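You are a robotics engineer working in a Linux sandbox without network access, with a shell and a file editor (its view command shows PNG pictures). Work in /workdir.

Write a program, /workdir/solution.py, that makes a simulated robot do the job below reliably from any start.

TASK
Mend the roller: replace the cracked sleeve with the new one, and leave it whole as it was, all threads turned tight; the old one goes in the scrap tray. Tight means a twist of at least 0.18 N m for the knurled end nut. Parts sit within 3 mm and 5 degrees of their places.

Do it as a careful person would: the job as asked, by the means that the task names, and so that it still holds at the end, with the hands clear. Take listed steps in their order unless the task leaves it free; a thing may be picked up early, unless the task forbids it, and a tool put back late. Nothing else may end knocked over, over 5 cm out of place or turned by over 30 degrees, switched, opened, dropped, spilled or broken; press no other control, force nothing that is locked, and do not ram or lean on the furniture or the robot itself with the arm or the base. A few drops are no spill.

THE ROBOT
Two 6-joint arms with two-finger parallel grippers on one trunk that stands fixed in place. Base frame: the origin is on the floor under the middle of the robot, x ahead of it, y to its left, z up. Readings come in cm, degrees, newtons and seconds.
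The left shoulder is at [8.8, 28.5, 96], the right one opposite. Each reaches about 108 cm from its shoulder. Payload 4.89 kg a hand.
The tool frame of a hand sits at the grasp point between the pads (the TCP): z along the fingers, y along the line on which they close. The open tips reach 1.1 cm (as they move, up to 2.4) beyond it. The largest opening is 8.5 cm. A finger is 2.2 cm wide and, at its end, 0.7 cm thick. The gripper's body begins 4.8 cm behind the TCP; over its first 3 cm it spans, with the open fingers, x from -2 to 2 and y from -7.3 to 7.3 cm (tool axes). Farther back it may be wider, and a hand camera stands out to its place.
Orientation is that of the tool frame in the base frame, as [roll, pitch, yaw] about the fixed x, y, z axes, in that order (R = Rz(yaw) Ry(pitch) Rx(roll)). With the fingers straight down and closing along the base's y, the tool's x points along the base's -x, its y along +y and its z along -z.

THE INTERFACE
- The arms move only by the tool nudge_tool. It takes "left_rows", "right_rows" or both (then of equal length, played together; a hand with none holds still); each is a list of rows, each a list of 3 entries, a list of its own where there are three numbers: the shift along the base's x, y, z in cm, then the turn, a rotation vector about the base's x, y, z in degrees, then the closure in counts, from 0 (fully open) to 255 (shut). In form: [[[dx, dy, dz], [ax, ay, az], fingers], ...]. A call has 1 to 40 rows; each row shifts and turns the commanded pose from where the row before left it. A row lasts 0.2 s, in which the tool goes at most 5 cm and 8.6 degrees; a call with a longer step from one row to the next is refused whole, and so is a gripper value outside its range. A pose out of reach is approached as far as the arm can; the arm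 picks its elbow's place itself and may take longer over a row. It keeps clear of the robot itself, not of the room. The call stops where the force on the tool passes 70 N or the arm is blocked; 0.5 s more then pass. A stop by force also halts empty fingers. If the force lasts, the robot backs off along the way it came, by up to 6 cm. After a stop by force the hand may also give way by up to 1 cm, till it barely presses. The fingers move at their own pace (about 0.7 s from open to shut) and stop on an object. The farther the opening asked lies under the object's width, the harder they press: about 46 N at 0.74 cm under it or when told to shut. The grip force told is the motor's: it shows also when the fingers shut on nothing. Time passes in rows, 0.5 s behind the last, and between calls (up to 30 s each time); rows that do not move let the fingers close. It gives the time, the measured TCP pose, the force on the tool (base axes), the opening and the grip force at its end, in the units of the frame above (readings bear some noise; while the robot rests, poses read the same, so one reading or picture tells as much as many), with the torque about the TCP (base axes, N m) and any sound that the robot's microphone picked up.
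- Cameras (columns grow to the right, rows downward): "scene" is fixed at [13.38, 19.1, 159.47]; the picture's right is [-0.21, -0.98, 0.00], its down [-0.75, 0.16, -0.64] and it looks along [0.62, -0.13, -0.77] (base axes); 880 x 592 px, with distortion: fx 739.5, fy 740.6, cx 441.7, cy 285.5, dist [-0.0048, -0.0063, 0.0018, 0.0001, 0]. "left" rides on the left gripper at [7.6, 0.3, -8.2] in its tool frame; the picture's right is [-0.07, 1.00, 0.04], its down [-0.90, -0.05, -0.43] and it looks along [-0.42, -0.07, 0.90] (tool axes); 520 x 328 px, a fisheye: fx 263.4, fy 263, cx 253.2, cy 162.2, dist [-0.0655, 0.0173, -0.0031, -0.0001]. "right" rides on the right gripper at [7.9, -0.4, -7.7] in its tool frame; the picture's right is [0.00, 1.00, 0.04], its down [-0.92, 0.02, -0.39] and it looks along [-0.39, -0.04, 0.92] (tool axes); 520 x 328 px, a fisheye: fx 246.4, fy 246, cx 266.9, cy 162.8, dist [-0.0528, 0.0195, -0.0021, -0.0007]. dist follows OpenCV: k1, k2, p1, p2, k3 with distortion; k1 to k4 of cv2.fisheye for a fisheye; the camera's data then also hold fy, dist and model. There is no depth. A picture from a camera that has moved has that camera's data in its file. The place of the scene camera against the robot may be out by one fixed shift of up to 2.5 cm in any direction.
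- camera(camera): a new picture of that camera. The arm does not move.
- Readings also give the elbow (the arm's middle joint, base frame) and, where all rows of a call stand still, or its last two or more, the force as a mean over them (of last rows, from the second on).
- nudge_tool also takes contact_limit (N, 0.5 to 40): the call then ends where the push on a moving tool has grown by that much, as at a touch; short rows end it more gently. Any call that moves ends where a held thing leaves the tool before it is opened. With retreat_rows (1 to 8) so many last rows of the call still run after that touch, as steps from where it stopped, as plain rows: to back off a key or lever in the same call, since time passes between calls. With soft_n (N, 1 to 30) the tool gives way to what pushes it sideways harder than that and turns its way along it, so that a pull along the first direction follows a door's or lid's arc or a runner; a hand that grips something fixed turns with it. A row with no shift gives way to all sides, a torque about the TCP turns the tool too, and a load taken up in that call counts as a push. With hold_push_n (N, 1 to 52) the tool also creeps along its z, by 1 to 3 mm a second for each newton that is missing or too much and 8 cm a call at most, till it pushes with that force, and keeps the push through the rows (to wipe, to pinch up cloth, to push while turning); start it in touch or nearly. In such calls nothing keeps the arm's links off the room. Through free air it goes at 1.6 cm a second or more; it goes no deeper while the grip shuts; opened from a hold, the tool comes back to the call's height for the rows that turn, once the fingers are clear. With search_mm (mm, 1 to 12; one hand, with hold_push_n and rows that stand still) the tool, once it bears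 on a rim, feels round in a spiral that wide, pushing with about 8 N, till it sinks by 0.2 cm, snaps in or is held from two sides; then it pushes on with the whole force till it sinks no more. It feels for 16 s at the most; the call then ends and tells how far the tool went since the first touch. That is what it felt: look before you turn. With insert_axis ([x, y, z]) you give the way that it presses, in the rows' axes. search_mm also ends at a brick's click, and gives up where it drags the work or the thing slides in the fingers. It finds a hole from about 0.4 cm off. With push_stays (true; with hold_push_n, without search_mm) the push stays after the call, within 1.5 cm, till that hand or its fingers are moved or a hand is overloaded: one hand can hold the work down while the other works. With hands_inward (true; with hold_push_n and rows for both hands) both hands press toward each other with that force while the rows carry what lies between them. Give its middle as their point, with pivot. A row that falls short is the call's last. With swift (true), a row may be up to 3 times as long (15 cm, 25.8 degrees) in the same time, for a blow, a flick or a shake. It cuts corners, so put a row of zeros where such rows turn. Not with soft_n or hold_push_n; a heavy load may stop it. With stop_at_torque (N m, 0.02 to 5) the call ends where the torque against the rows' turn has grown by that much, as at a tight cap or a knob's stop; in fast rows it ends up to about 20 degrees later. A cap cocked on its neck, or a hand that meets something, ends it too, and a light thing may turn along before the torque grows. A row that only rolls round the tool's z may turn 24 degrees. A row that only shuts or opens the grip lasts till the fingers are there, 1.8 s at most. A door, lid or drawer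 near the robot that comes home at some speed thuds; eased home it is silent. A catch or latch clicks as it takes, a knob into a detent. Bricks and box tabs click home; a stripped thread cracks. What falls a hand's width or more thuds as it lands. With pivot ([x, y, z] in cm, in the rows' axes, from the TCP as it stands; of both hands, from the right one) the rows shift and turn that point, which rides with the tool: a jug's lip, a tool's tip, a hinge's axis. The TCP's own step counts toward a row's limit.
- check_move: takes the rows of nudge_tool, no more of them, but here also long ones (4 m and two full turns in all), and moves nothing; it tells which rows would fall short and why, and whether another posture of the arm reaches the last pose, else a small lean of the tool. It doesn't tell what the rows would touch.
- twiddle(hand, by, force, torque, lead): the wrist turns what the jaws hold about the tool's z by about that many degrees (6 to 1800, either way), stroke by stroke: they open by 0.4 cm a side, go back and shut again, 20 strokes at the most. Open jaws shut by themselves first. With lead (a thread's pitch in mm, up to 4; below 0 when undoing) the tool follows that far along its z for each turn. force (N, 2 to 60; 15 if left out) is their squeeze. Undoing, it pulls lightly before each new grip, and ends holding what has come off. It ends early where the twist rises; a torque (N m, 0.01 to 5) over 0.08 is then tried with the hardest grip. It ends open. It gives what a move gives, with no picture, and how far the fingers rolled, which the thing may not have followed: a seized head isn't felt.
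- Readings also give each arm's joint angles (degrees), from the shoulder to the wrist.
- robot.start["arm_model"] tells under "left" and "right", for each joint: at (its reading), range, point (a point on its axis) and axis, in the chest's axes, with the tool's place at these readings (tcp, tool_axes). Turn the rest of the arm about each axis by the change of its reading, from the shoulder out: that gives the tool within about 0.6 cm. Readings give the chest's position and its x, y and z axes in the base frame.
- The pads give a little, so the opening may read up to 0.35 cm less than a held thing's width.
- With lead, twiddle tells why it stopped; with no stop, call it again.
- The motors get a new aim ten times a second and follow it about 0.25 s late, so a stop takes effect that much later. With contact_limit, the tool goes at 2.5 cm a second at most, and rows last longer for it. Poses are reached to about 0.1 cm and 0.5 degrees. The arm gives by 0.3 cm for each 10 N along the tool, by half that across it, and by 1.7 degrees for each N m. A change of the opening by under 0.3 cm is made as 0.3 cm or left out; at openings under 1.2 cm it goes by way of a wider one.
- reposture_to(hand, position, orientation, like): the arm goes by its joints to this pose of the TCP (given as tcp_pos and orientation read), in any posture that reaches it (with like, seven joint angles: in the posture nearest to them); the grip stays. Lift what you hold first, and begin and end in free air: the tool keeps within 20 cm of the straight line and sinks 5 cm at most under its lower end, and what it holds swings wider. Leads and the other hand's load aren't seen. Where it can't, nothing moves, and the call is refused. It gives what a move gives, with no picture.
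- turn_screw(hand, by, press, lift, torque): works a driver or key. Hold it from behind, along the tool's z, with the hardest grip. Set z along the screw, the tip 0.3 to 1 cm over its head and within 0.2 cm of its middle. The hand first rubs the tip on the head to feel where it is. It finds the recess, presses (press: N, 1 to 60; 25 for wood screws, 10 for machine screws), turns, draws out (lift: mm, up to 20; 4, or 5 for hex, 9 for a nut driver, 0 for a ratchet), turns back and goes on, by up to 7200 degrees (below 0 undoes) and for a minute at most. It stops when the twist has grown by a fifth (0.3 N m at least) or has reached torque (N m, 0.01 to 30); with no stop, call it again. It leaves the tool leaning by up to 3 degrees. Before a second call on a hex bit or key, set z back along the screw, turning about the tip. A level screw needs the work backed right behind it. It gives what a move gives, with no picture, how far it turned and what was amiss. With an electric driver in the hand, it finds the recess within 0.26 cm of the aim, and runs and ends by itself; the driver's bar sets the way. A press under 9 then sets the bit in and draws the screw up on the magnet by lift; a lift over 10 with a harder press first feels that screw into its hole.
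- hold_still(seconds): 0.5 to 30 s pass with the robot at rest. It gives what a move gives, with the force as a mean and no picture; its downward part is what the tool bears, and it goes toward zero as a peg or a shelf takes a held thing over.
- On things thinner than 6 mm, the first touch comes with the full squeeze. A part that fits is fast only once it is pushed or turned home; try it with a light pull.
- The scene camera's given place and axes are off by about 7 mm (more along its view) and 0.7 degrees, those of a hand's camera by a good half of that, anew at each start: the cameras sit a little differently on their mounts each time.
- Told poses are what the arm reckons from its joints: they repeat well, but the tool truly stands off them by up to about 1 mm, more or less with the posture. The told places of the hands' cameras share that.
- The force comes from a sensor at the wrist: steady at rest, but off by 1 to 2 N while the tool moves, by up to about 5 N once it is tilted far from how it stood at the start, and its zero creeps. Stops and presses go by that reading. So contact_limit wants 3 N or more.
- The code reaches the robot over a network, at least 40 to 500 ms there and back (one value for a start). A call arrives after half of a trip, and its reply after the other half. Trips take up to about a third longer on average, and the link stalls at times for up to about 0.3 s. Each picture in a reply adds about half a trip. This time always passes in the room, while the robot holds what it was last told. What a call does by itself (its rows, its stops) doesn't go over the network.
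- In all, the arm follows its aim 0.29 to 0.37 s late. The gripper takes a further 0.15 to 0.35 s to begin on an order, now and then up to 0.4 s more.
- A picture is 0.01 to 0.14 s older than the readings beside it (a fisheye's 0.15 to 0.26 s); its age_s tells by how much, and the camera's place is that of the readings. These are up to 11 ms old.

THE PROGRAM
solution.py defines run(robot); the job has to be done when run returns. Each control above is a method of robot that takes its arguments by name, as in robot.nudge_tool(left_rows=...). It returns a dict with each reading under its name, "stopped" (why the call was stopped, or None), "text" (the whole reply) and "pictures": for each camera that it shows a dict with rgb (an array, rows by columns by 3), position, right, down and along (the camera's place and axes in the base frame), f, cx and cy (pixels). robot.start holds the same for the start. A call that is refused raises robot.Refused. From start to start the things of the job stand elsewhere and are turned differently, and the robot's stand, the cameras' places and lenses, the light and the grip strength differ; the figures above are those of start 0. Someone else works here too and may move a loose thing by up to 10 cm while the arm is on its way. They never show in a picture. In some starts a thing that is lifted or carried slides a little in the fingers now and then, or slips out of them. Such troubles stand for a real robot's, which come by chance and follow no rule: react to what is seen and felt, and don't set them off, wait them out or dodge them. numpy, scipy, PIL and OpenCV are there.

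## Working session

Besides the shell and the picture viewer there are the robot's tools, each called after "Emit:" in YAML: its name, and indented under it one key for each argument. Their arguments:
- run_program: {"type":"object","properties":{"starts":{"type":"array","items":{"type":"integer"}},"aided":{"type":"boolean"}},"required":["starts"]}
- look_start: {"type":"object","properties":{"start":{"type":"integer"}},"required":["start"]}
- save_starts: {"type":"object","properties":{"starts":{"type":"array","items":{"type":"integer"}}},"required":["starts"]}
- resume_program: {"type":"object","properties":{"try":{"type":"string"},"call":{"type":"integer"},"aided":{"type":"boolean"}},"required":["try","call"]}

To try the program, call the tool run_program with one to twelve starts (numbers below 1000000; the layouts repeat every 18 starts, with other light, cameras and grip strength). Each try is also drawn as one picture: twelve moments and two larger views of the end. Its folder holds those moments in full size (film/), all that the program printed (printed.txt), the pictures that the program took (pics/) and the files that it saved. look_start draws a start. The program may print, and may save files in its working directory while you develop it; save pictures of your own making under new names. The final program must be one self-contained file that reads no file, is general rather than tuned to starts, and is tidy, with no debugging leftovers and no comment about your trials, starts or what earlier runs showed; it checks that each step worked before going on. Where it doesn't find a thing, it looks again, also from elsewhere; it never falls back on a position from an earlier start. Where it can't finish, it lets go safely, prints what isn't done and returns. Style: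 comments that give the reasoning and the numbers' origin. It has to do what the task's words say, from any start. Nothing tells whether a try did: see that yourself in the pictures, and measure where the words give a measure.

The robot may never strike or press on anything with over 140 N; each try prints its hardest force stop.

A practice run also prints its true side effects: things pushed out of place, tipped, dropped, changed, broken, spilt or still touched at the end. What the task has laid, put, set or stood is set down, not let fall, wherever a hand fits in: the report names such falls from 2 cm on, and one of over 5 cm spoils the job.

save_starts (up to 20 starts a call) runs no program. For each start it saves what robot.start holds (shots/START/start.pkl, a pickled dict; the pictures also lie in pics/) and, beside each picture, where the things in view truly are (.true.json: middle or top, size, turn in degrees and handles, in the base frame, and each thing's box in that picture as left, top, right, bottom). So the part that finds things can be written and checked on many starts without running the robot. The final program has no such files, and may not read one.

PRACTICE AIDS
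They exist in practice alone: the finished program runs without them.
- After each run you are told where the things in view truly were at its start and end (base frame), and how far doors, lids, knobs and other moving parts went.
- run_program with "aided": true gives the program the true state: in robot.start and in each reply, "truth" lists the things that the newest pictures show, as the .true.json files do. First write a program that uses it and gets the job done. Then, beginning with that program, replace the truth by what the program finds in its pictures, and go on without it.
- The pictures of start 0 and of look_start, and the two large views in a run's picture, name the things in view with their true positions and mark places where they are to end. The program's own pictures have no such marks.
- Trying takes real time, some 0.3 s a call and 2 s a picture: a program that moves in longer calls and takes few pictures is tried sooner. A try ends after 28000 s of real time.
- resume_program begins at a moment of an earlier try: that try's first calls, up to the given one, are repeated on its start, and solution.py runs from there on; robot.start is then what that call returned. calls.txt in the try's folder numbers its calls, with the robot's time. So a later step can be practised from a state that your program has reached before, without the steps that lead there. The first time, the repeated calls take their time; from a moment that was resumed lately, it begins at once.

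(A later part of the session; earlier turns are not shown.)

View /workdir/pics/m0.png

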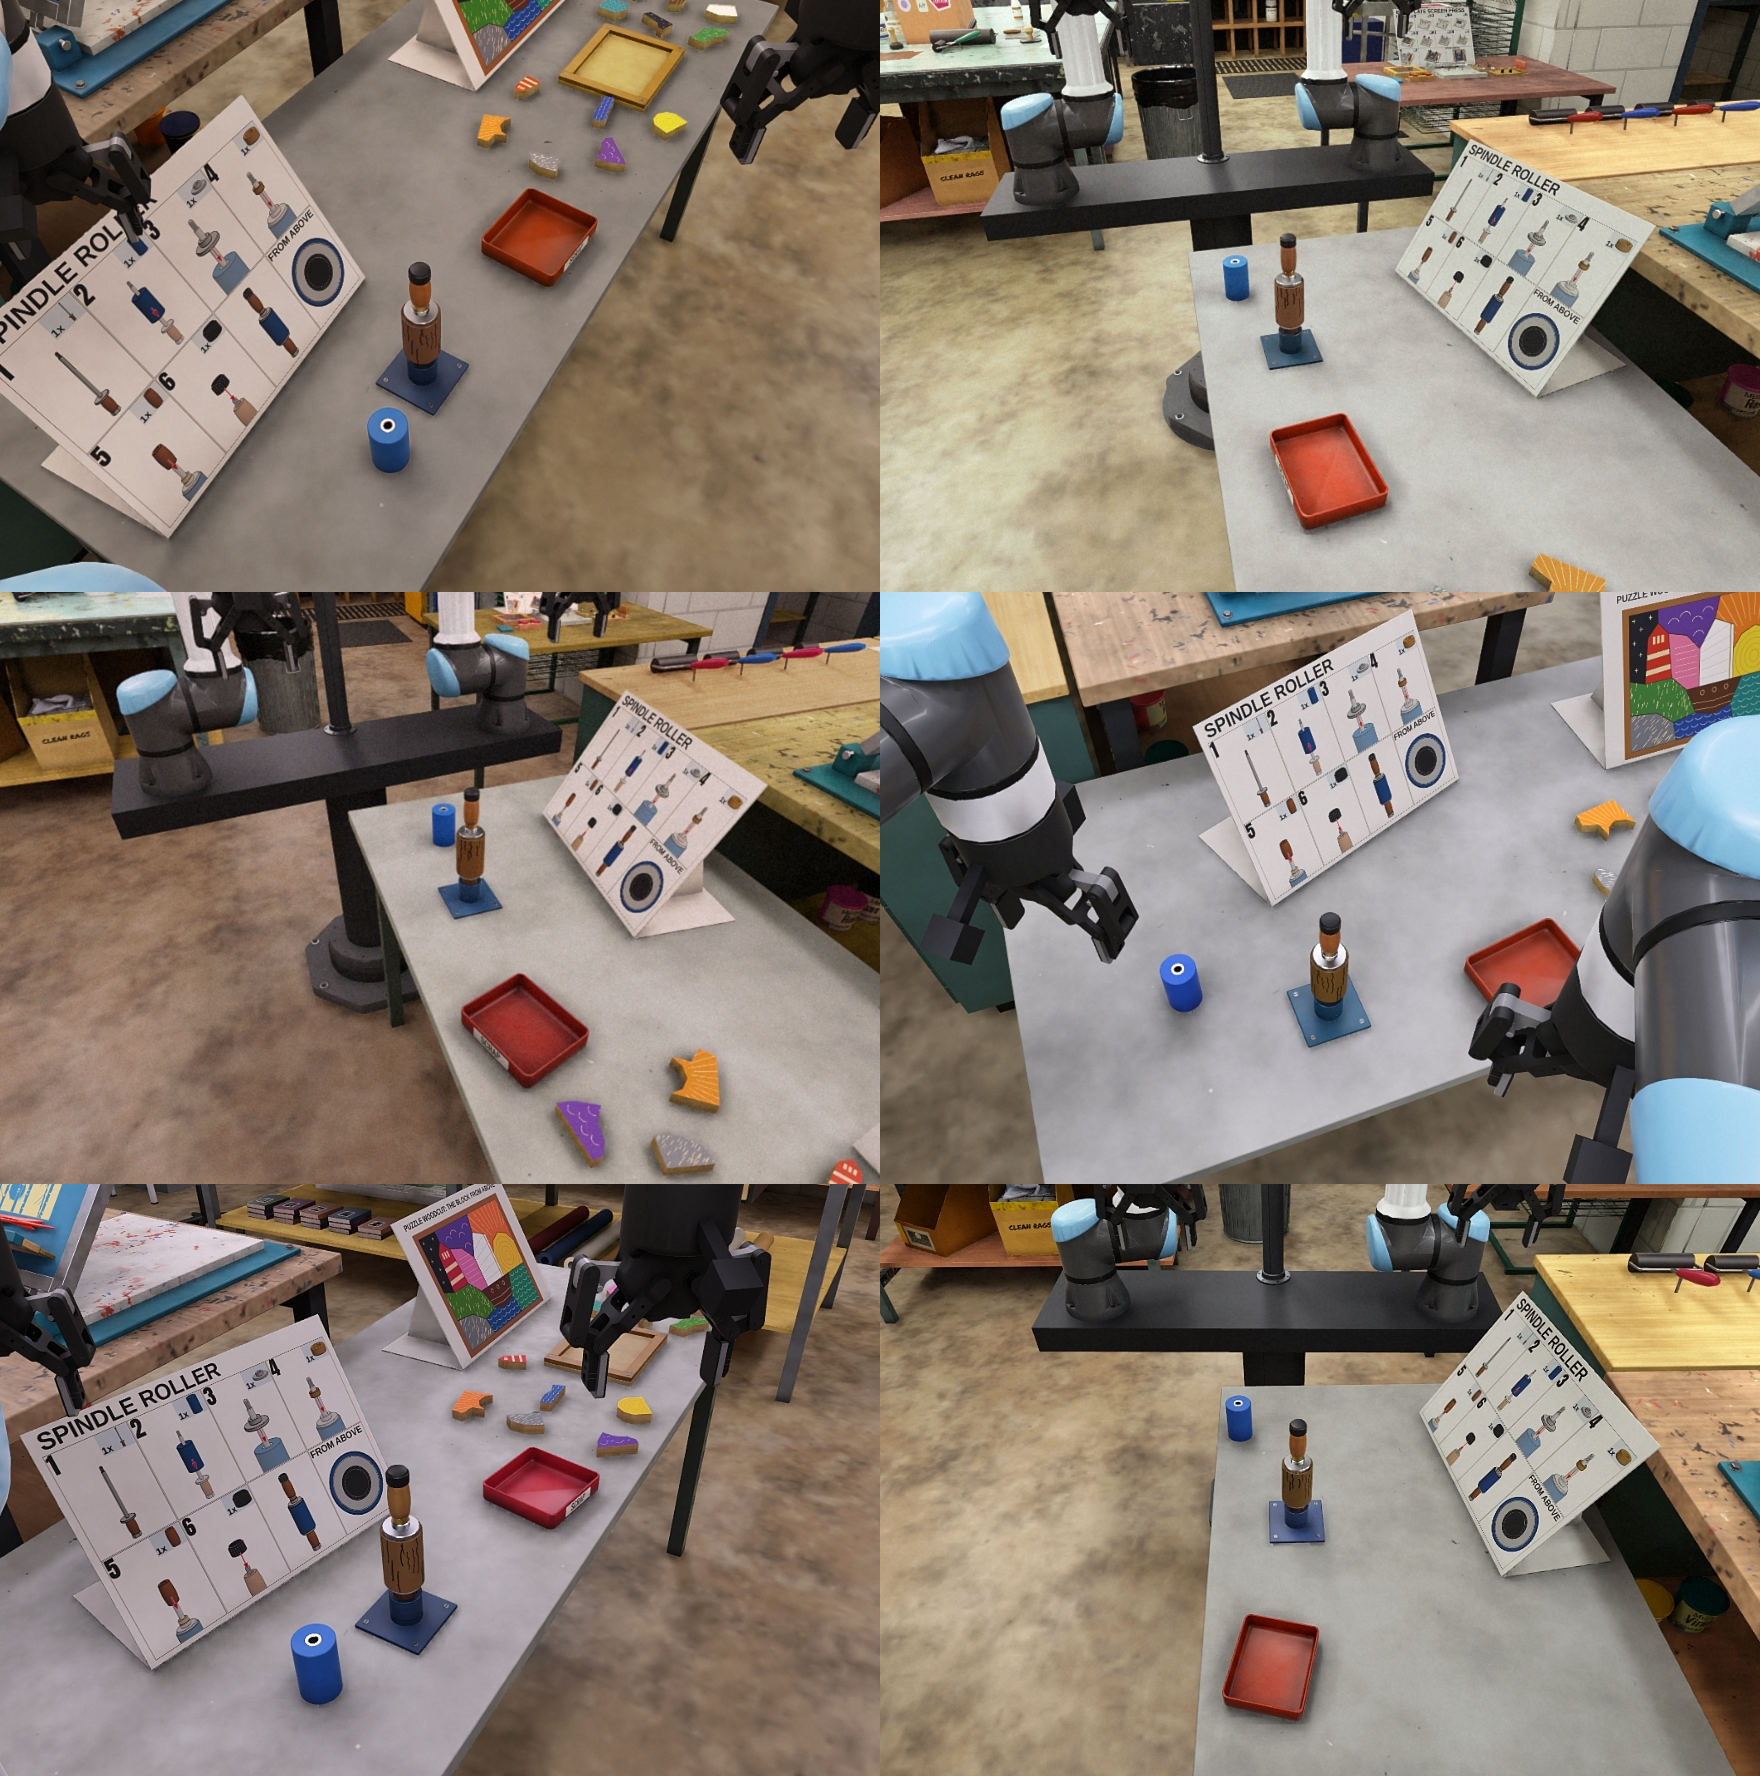

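View /workdir/pics/m1.png

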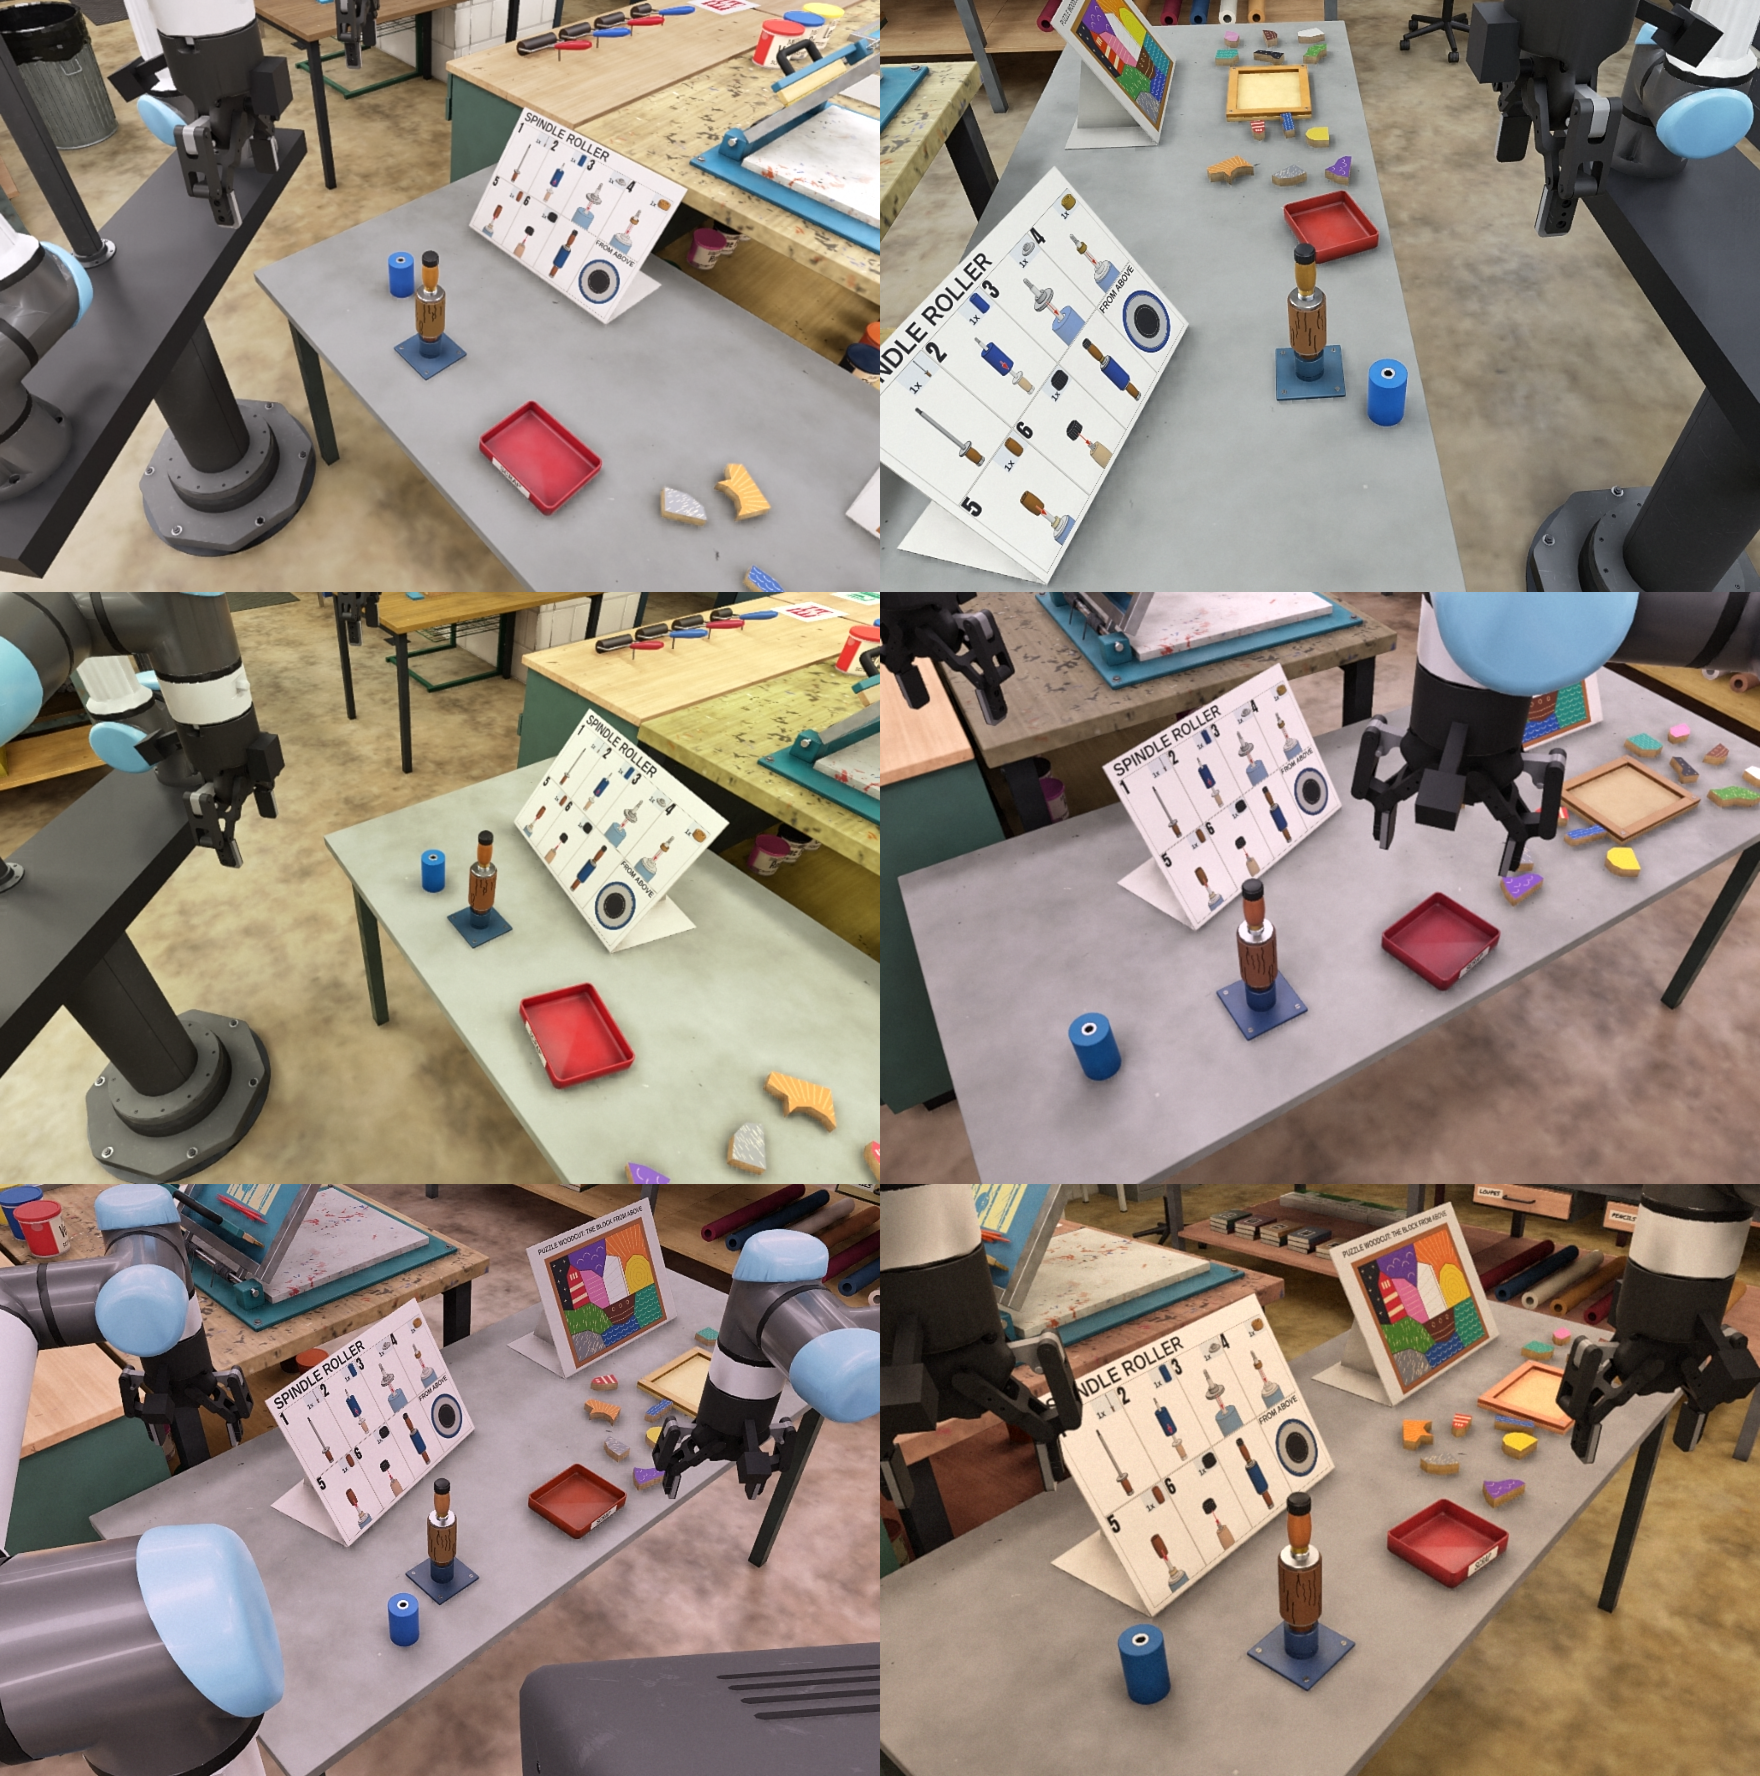

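View /workdir/pics/m2.png

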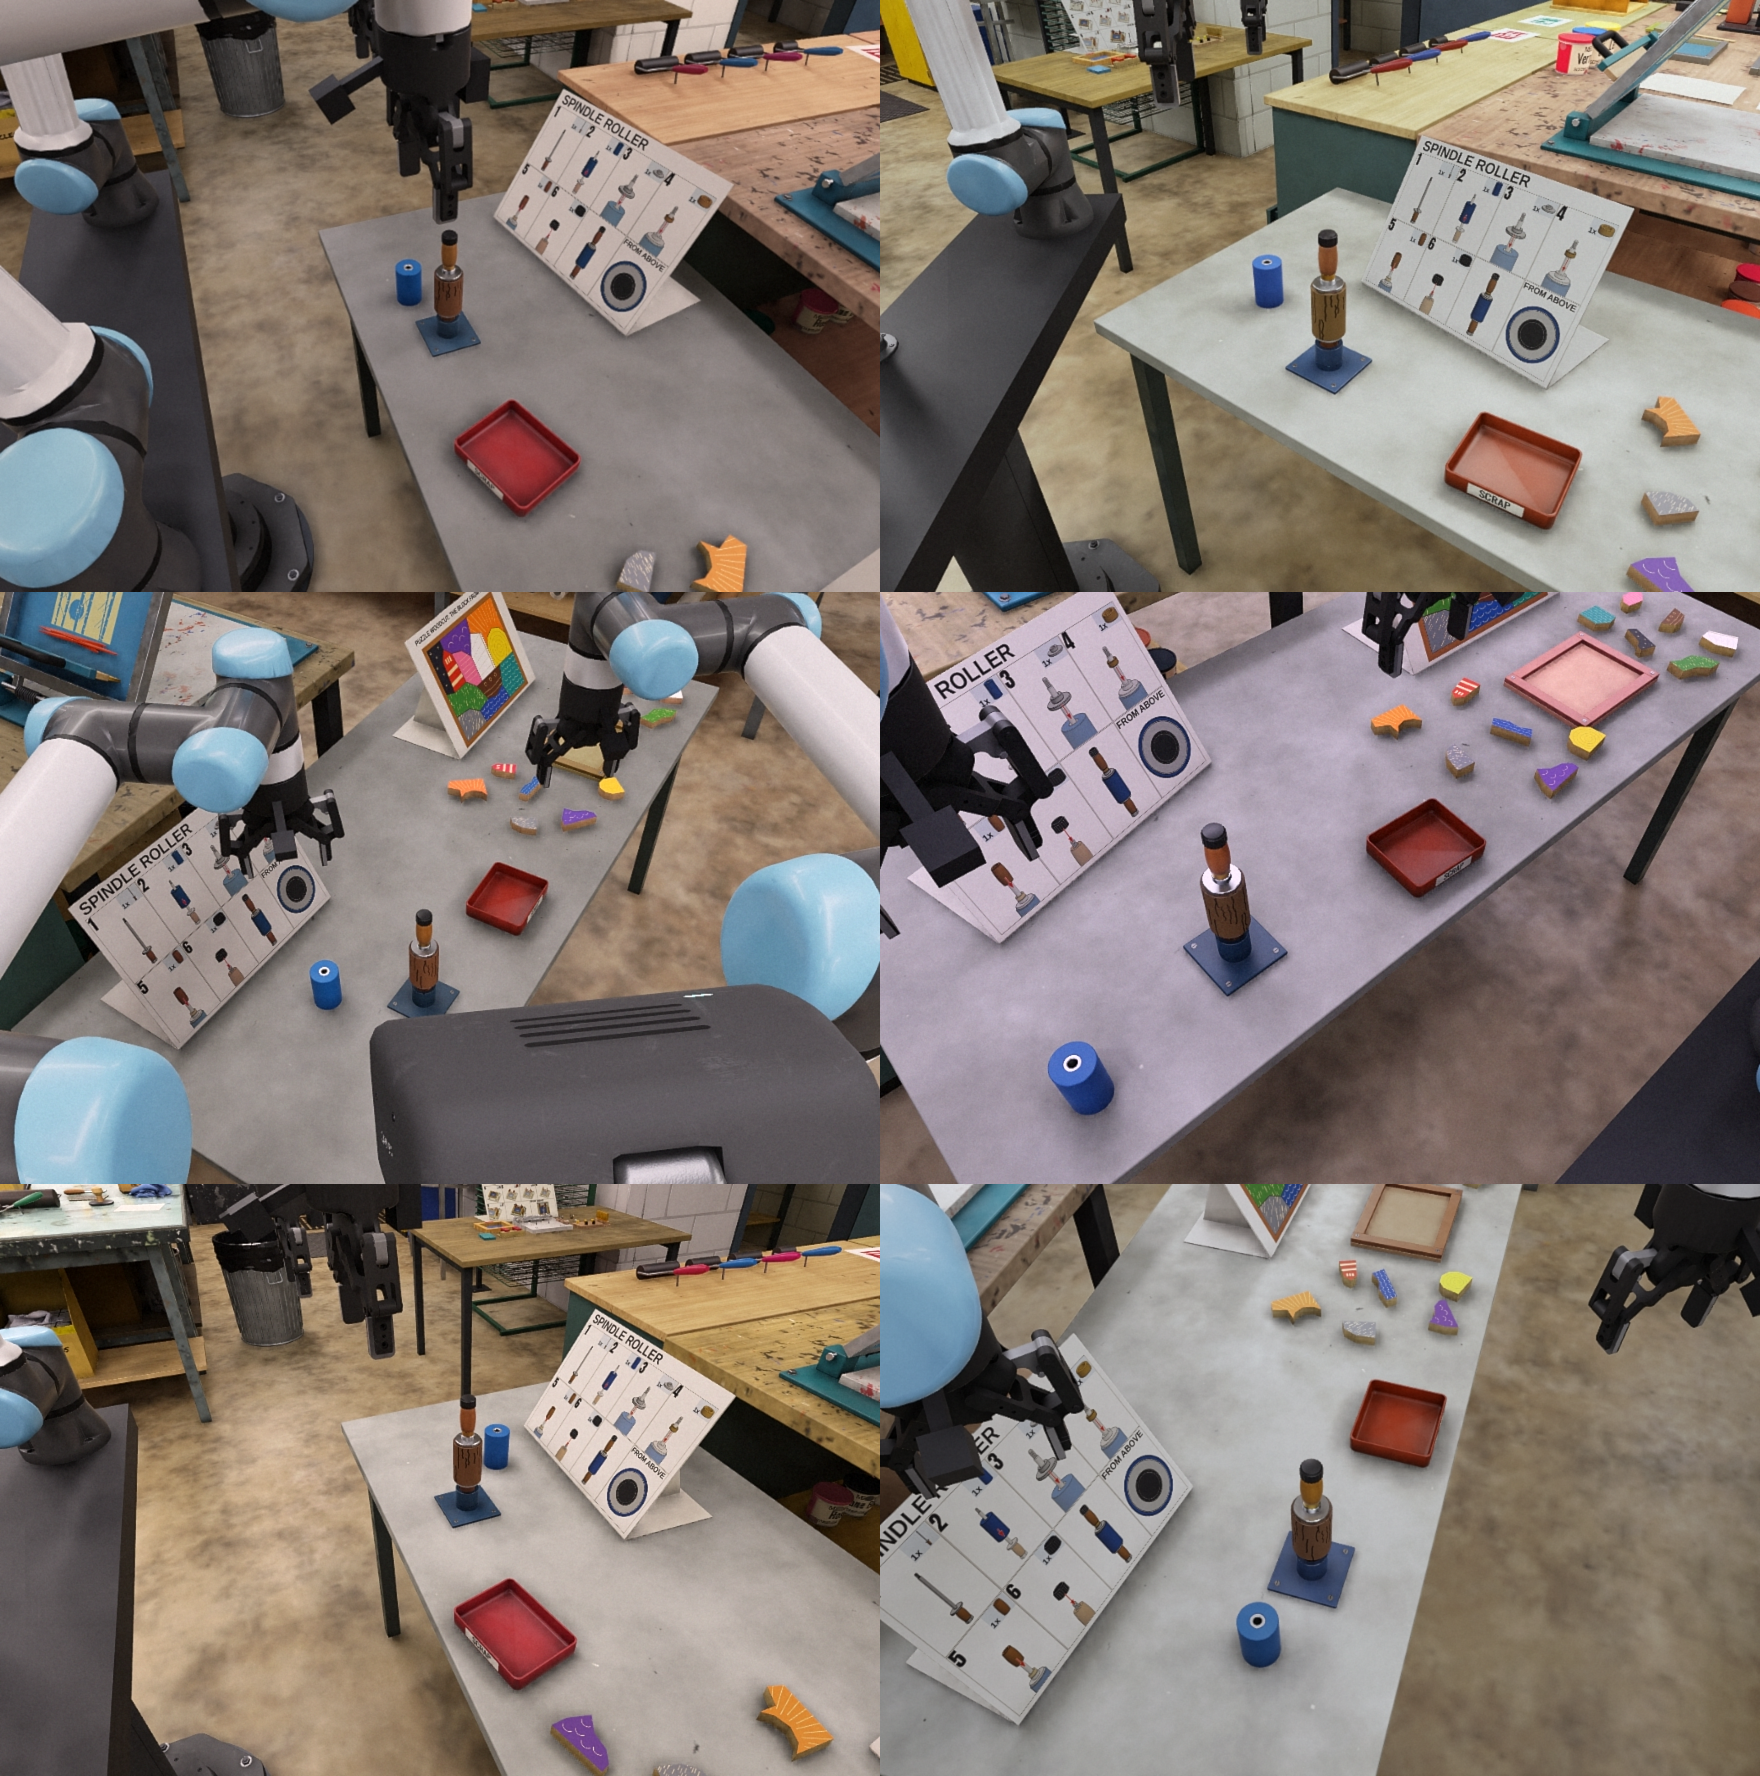

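```bash
cd /workdir; python3 -c "
from PIL import Image
W=Image.new('RGB',(1500,900))
a=Image.open('shots/7/pics/000_scene.png')
W.paste(a.crop((0,170,320,590)).resize((686,900),Image.LANCZOS),(0,0))
a=Image.open('shots/4/pics/000_scene.png')
W.paste(a.crop((355,270,460,480)).resize((420,840),Image.LANCZOS),(686,0))
a=Image.open('shots/11/pics/000_scene.png')
W.paste(a.crop((370,300,470,510)).resize((400,840),Image.LANCZOS),(1106,0))
W.save('pics/z.png')
"
```

```text
(no output)
```

View /workdir/pics/z.png

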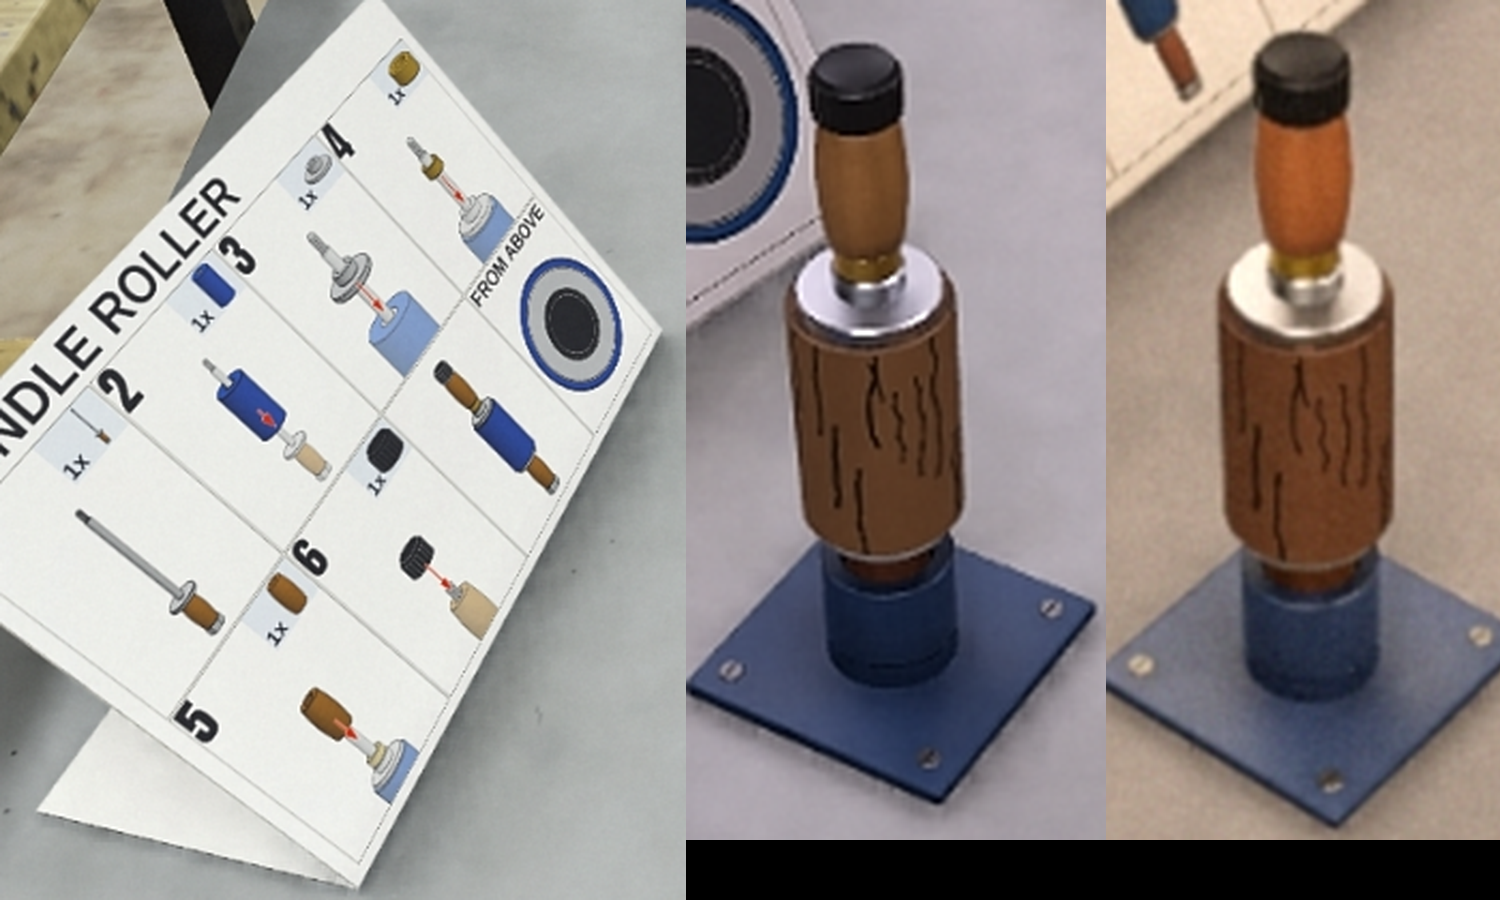

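```bash
mkdir -p /workdir/dev; cd /workdir; cat > dev/base.py <<'EOF'
import numpy as np, pickle
from scipy.spatial.transform import Rotation as Rot
np.set_printoptions(precision=2, suppress=True, linewidth=160)
UP=np.array([0,0,1.])
def tool(az, tilt=0., roll=0.):
    """fingers lean toward azimuth az by tilt from straight down; camera behind/below"""
    return (Rot.from_euler('z',az,degrees=True)*Rot.from_euler('y',-tilt,degrees=True)*Rot.from_matrix(np.diag([-1.,1,-1]))*Rot.from_euler('z',roll,degrees=True))
class Bot:
    def __init__(s, robot):
        s.r=robot; s.last=robot.start; s.grip={'left':0,'right':0}; s.shots=[]; s.truth={}
        s.note(robot.start)
    def note(s,rep):
        if 'left_tcp_pos' in rep or 'right_tcp_pos' in rep: s.last={**s.last,**rep}
        t=rep.get('truth')
        if t:
            for x in (t['things'] if isinstance(t,dict) else t): s.truth[x['name']]=x
        return rep
    def p(s,h): return np.array(s.last[h+'_tcp_pos'])
    def R(s,h): return Rot.from_euler('xyz',s.last[h+'_orientation'],degrees=True)
    def show(s,h,tag=''):
        l=s.last
        print(f"{l['clock']:.1f} {tag} {h} p",l[h+'_tcp_pos'],'o',l[h+'_orientation'],'F',l[h+'_ft_force'],'T',l[h+'_ft_torque'],'w',l[h+'_gripper_width'],l[h+'_grasp_force'],'stop',l['stopped'])
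    def rows(s,h,rows,**k):
        for i in range(0,len(rows),40):
            rep=s.note(s.r.nudge_tool(**{h+'_rows':rows[i:i+40]},**k))
            if rep['stopped']: break
        return rep
    def move(s,h,p=None,R=None,g=None,step=3.,ang=8.,**k):
        if g is not None: s.grip[h]=g
        d=np.zeros(3) if p is None else np.array(p)-s.p(h)
        w=np.zeros(3) if R is None else (R*s.R(h).inv()).as_rotvec(degrees=True)
        n=int(max(1,np.ceil(np.linalg.norm(d)/step),np.ceil(np.linalg.norm(w)/ang)))
        return s.rows(h,[[(d/n).tolist(),(w/n).tolist(),s.grip[h]]]*n,**k)
    def rel(s,h,d,step=1.,**k):
        d=np.array(d,float); n=int(max(1,np.ceil(np.linalg.norm(d)/step)))
        return s.rows(h,[[(d/n).tolist(),[0,0,0],s.grip[h]]]*n,**k)
    def fingers(s,h,g,n=1):
        s.grip[h]=g
        return s.rows(h,[[[0,0,0],[0,0,0],g]]*n)
    def shot(s,c,tag=''):
        rep=s.note(s.r.camera(camera=c)); pic=dict(rep['pictures'][c]); pic['tag']=tag; pic['cam']=c
        if c!='scene': pic['tcp']=s.p(c); pic['Rt']=s.R(c).as_matrix(); pic['width']=s.last[c+'_gripper_width']
        pic['truth']=dict(s.truth)
        s.shots.append(pic); return pic
    def save(s): pickle.dump(s.shots,open('shots.pkl','wb'))
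def counts(w): return int(np.clip(round(255*(1-w/8.5)),0,255))
EOF
cat > dev/e1.py <<'EOF'
def run(robot):
    b=Bot(robot)
    try: go(b,robot)
    finally: b.save()
def go(b,robot):
    print(robot.start['truth'])
    T=b.truth; nut=np.array(T['knurled end nut']['centre']); z0=T['new sleeve']['foot_top_z'][0]
    h='right'
    rep=b.move(h,nut+[0,0,12],tool(40)); print(rep['text']); print(rep.keys(), rep['pictures'].keys())
    b.shot(h,'above'); b.show(h)
    for g in (40,80,120,160,200,230,255,100):
        b.fingers(h,g); b.show(h,f'g{g}')
    b.move(h,nut+[0,0,5],tool(40)); b.show(h); b.shot(h,'near')
    # observer
    o='left'
    b.move(o,[50,25,112],tool(-40,45)); b.show(o)
    d=np.array([np.cos(np.radians(-40)),np.sin(np.radians(-40)),0])
    b.move(o,nut-d*13+[0,0,0],tool(-40,45)); b.show(o); b.shot(o,'side')
    b.move(h,nut+[0,0,1.6],tool(40),step=1,contact_limit=8); b.show(h); b.shot(h,'at'); b.shot(o,'at')
    b.fingers(h,255,4); b.show(h,'closed'); b.shot(h,'closed'); b.shot(o,'closed'); b.shot('scene')
    for dy in (0.05,0.05,-0.1,-0.05,-0.05,0.1):
        b.rel(h,tool(40).apply([0,dy,0])); b.show(h,f'dy {dy}')
    rep=b.note(robot.twiddle(hand=h,by=-360,force=30,torque=0.6,lead=-1.0)); print(rep['text'])
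    b.shot(o,'tw1'); print(T['knurled end nut'])
    rep=b.note(robot.twiddle(hand=h,by=-1800,force=30,lead=-1.0)); print(rep['text'])
    b.shot(o,'tw2'); print(T['knurled end nut'])
EOF
cat dev/base.py dev/e1.py > solution.py
```

```text
(no output)
```

Emit:
run_program:
  starts: [0]
  aided: true

```text
start 0: the program ran to its end; ended at 141 s after 32 calls; force stops 0; side effects: the hand isn't clear of rl nut; rl nut was turned back after it was tightened; picture: runs/002_start0/film.png
truly, at the start (base frame, cm): new sleeve middle [56.5, 15.6, 76.5], turned -116.0 degrees; end flange middle [67.3, 9.4, 87.4], turned -44.0 degrees; brass collar middle [67.3, 9.4, 88.5], turned -44.0 degrees; roller handle middle [67.3, 9.4, 91.1], turned -44.0 degrees; knurled end nut middle [67.3, 9.4, 94.1], turned -44.0 degrees; cracked sleeve middle [67.3, 9.4, 82.9], turned -44.0 degrees; scrap top [87.6, -13.1, 73.1], turned -48.0 degrees; leaflet middle [74.9, 36.5, 86.7], turned -39.0 degrees; roller spindle middle [67.3, 9.4, 83.9], turned -44.0 degrees
truly, at the end (base frame, cm): new sleeve middle [56.5, 15.6, 76.5], turned -116.0 degrees; end flange middle [67.3, 9.4, 87.4], turned -40.0 degrees; brass collar middle [67.3, 9.4, 88.5], turned -40.0 degrees; roller handle middle [67.3, 9.4, 91.1], turned -40.0 degrees; knurled end nut middle [67.3, 9.4, 94.5], turned 97.0 degrees; cracked sleeve middle [67.3, 9.4, 82.9], turned -40.0 degrees; scrap top [87.6, -13.1, 73.1], turned -48.0 degrees; roller spindle middle [67.3, 9.4, 83.9], turned -40.0 degrees; leaflet middle [74.9, 36.5, 86.7], turned -39.0 degrees; scrap tray middle [87.6, -13.1, 74.3], turned -48.0 degrees
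 p [67.24, 9.45, 95.72] o [179.9, 0.2, -140.4] F [0.1, -0.4, 0.7] T [0.06, -0.22, 0.0] w 2.48 45.1 stop None
29.1 dy -0.1 right p [67.36, 9.43, 95.71] o [179.7, 0.0, -140.4] F [-0.7, -0.6, 0.9] T [0.08, -0.01, -0.01] w 2.48 45.8 stop None
30.1 dy -0.05 right p [67.36, 9.44, 95.71] o [179.7, 0.0, -140.4] F [-0.7, -0.5, 0.8] T [0.06, 0.0, 0.0] w 2.48 45.4 stop None
31.0 dy -0.05 right p [67.32, 9.35, 95.71] o [179.5, 0.2, -140.4] F [-0.4, 0.3, 0.3] T [0.23, -0.09, 0.0] w 2.48 46.0 stop None
32.0 dy 0.1 right p [67.33, 9.43, 95.7] o [179.7, 0.0, -140.4] F [-0.3, -0.6, 1.2] T [0.02, 0.05, 0.02] w 2.48 45.4 stop None
clock: 70.1
left_tcp_pos: [57.36, 17.8, 94.11]
left_orientation: [-179.5, 45.0, 140.2]
left_ft_force: [-3.6, -0.7, 2.5]
left_mean force: [-3.58, -0.71, 2.7]
left_ft_torque: [0.26, -0.15, 0.32]
left_gripper_width: 8.52
left_grasp_force: 0.1
left_joint angles: [-0.4, 11.3, 0.0, 134.7, 183.0, 62.4, -31.0]
left_elbow: [14.31, 41.4, 137.7]
right_tcp_pos: [67.31, 9.37, 95.79]
right_orientation: [179.6, -0.2, -140.4]
right_ft_force: [-0.5, -0.2, 0.6]
right_mean force: [-0.41, -0.38, 0.67]
right_ft_torque: [0.02, -0.07, 0.02]
right_gripper_width: 3.76
right_grasp_force: 0.1
right_joint angles: [30.2, 45.3, 0.0, 53.3, 98.3, 89.7, -9.4]
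right_elbow: [31.71, -26.21, 125.91]
chest position: [-0.0, 0.01, 95.99]
chest axes: [[1.0, 0.0, 0.0], [0.0, 1.0, 0.0], [0.0, 0.0, 1.0]]
fingers rolled: -360.0
strokes: 4
{'name': 'knurled end nut', 'centre': [67.3, 9.4, 94.2], 'size': [2.5, 2.4, 1.6], 'yaw': -44.0, 'tilt': 0, 'foot_top_z': [93.4, 95.0]}
clock: 140.8
left_tcp_pos: [57.36, 17.8, 94.11]
left_orientation: [-179.5, 45.0, 140.2]
left_ft_force: [-3.7, -0.7, 2.9]
left_mean force: [-3.76, -0.85, 2.75]
left_ft_torque: [0.27, -0.13, 0.31]
left_gripper_width: 8.52
left_grasp_force: 0.1
left_joint angles: [-0.4, 11.3, 0.0, 134.7, 183.0, 62.4, -31.0]
left_elbow: [14.31, 41.4, 137.7]
right_tcp_pos: [67.36, 9.42, 96.07]
right_orientation: [179.2, 0.1, -0.5]
right_ft_force: [-0.3, 0.0, 0.2]
right_mean force: [-0.28, 0.07, -0.09]
right_ft_torque: [0.0, -0.04, -0.01]
right_gripper_width: 3.76
right_grasp_force: 0.1
right_joint angles: [30.5, 45.6, 0.0, 52.3, 97.4, 90.6, -149.0]
right_elbow: [31.8, -25.99, 125.81]
chest position: [-0.0, 0.01, 95.99]
chest axes: [[1.0, 0.0, 0.0], [0.0, 1.0, 0.0], [0.0, 0.0, 1.0]]
fingers rolled: -860.0
strokes: 6
{'name': 'knurled end nut', 'centre': [67.3, 9.4, 94.5], 'size': [2.5, 2.4, 1.6], 'yaw': 97.0, 'tilt': 0, 'foot_top_z': [93.7, 95.3]}
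```

```bash
cd /workdir; ls runs/002_start0 runs/002_start0/pics | head -40; head -50 runs/002_start0/printed.txt | cut -c1-400 | grep -v '^left_\|^chest'; cat runs/002_start0/calls.txt | cut -c1-150 | tail -8
cat > dev/mont.py <<'EOF'
import sys,pickle,cv2,numpy as np
# usage: mont.py run idx... ; hand pictures are turned upright
def mont(ims,cols=3,out='/workdir/pics/z.png'):
    h=max(i.shape[0] for i in ims); w=max(i.shape[1] for i in ims)
    rows=(len(ims)+cols-1)//cols
    W=np.zeros((h*rows,w*min(cols,len(ims)),3),np.uint8)
    for k,i in enumerate(ims): W[k//cols*h:k//cols*h+i.shape[0],k%cols*w:k%cols*w+i.shape[1]]=i
    cv2.imwrite(out,W[...,::-1])
if __name__=='__main__':
    S=pickle.load(open(sys.argv[1]+'/shots.pkl','rb'))
    idx=[int(a) for a in sys.argv[2:]] or range(len(S))
    ims=[]
    for i in idx:
        im=np.ascontiguousarray(S[i]['rgb'])
        if S[i]['cam']=='scene': im=cv2.resize(im,(488,328),interpolation=cv2.INTER_AREA)
        im=im.copy(); cv2.putText(im,f"{i} {S[i]['cam']} {S[i]['tag']}",(5,15),0,.5,(0,255,0),1); ims.append(im)
    mont(ims)
EOF
python3 dev/mont.py runs/002_start0 0 1 2 3 5 6 7 8 9
```

```text
runs/002_start0:
calls.txt
film
film.png
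pics
printed.txt
shots.pkl
solution.py

runs/002_start0/pics:
000_left.json
000_left.png
000_right.json
000_right.png
000_scene.json
000_scene.png
002_right.json
002_right.png
014_right.json
014_right.png
018_left.json
018_left.png
020_right.json
020_right.png
021_left.json
021_left.png
024_right.json
024_right.png
025_left.json
025_left.png
026_scene.json
026_scene.png
036_left.json
036_left.png
039_left.json
039_left.png
[{'name': 'new sleeve', 'centre': [56.5, 15.6, 76.5], 'size': [4.8, 4.6, 7.7], 'yaw': -116.0, 'tilt': 0, 'foot_top_z': [72.7, 80.4]}, {'name': 'end flange', 'centre': [67.3, 9.4, 87.4], 'size': [4.3, 4.0, 1.3], 'yaw': -44.0, 'tilt': 0, 'foot_top_z': [86.8, 88.0]}, {'name': 'brass collar', 'centre': [67.3, 9.4, 88.5], 'size': [1.9, 1.8, 0.9], 'yaw': -44.0, 'tilt': 0, 'foot_top_z': [88.0, 88.9]}, {'
clock: 3.1
right_tcp_pos: [67.37, 9.46, 106.14]
right_orientation: [-180.0, -0.3, -140.0]
right_ft_force: [-0.4, -0.5, 0.9]
right_ft_torque: [0.08, -0.05, 0.0]
right_gripper_width: 8.52
right_grasp_force: 0.0
right_joint angles: [30.4, 45.1, 0.0, 38.5, 83.3, 90.1, -9.6]
right_elbow: [31.61, -26.21, 126.0]
right joints allow a turn about the tool's z of: [180.0, -160.0]
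dict_keys(['stopped', 'text', 'clock', 'left_tcp_pos', 'left_orientation', 'left_ft_force', 'left_ft_torque', 'left_gripper_width', 'left_grasp_force', 'left_joint angles', 'left_elbow', 'right_tcp_pos', 'right_orientation', 'right_ft_force', 'right_ft_torque', 'right_gripper_width', 'right_grasp_force', 'right_joint angles', 'right_elbow', "right joints allow a turn about the tool's z of", 'chest
3.1  right p [67.37, 9.46, 106.14] o [-180.0, -0.3, -140.0] F [-0.4, -0.5, 0.9] T [0.08, -0.05, 0.0] w 8.52 0.0 stop None
4.7 g40 right p [67.36, 9.45, 106.13] o [-179.9, -0.1, -139.9] F [-0.3, -0.4, 0.8] T [0.08, -0.04, 0.0] w 7.24 0.0 stop None
6.1 g80 right p [67.36, 9.45, 106.13] o [-179.9, -0.1, -139.9] F [-0.1, -0.3, 0.6] T [0.07, -0.02, -0.01] w 5.84 0.1 stop None
7.4 g120 right p [67.36, 9.45, 106.13] o [-179.9, -0.1, -139.9] F [-0.1, -0.3, 0.8] T [0.06, -0.03, 0.0] w 4.52 0.0 stop None
9.0 g160 right p [67.36, 9.45, 106.13] o [-179.9, -0.1, -139.9] F [-0.1, -0.2, 0.8] T [0.04, -0.03, 0.0] w 3.12 0.0 stop None
10.3 g200 right p [67.36, 9.45, 106.13] o [-179.9, -0.1, -139.9] F [-0.3, -0.3, 1.0] T [0.06, -0.04, 0.0] w 1.85 0.0 stop None
11.5 g230 right p [67.36, 9.45, 106.13] o [-179.9, -0.1, -139.9] F [-0.4, -0.4, 0.9] T [0.07, -0.06, 0.01] w 0.88 0.0 stop None
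12.9 g255 right p [67.36, 9.45, 106.13] o [-179.9, -0.1, -139.9] F [-0.2, -0.4, 0.9] T [0.08, -0.04, 0.0] w 0.0 37.3 stop None
14.4 g100 right p [67.36, 9.45, 106.13] o [-179.9, -0.1, -139.9] F [-0.1, -0.5, 0.7] T [0.08, -0.01, 0.0] w 5.2 0.0 stop None
15.8  right p [67.33, 9.36, 99.13] o [179.7, 0.1, -139.9] F [0.0, 0.0, 1.3] T [0.0, 0.02, 0.0] w 5.2 0.0 stop None
18.4  left p [49.97, 24.98, 112.0] o [179.6, 45.1, 139.7] F [-2.9, -0.4, 1.5] T [0.14, -0.13, 0.23] w 8.52 0.0 stop None
20.5  left p [57.34, 17.79, 94.12] o [-179.6, 44.9, 140.1] F [-3.8, -0.8, 2.8] T [0.27, -0.15, 0.32] w 8.52 0.0 stop None
22.9  right p [67.31, 9.44, 95.7] o [179.7, 0.1, -140.4] F [-0.2, -0.3, 0.8] T [0.06, -0.03, 0.01] w 5.2 0.0 stop None
25.5 closed right p [67.32, 9.44, 95.72] o [179.7, 0.1, -140.4] F [-0.1, -0.2, 1.0] T [0.07, -0.06, 0.01] w 2.48 45.4 stop None
27.2 dy 0.05 right p [67.32, 9.44, 95.72] o [179.7, 0.1, -140.4] F [-0.2, -0.5, 0.8] T [0.1, -0.09, 0.02] w 2.48 46.2 stop None
28.1 dy 0.05 right p [67.24, 9.45, 95.72] o [179.9, 0.2, -140.4] F [0.1, -0.4, 0.7] T [0.06, -0.22, 0.0] w 2.48 45.1 stop None
29.1 dy -0.1 right p [67.36, 9.43, 95.71] o [179.7, 0.0, -140.4] F [-0.7, -0.6, 0.9] T [0.08, -0.01, -0.01] w 2.48 45.8 stop None
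30.1 dy -0.05 right p [67.36, 9.44, 95.71] o [179.7, 0.0, -140.4] F [-0.7, -0.5, 0.8] T [0.06, 0.0, 0.0] w 2.48 45.4 stop None
31.0 dy -0.05 right p [67.32, 9.35, 95.71] o [179.5, 0.2, -140.4] F [-0.4, 0.3, 0.3] T [0.23, -0.09, 0.0] w 2.48 46.0 stop None
32.0 dy 0.1 right p [67.33, 9.43, 95.7] o [179.7, 0.0, -140.4] F [-0.3, -0.6, 1.2] T [0.02, 0.05, 0.02] w 2.48 45.4 stop None
clock: 70.1
25 29.1 s nudge_tool
26 30.1 s nudge_tool
27 31.0 s nudge_tool
28 32.0 s nudge_tool
29 70.1 s twiddle
30 70.2 s camera
31 140.8 s twiddle
32 141.0 s camera
```

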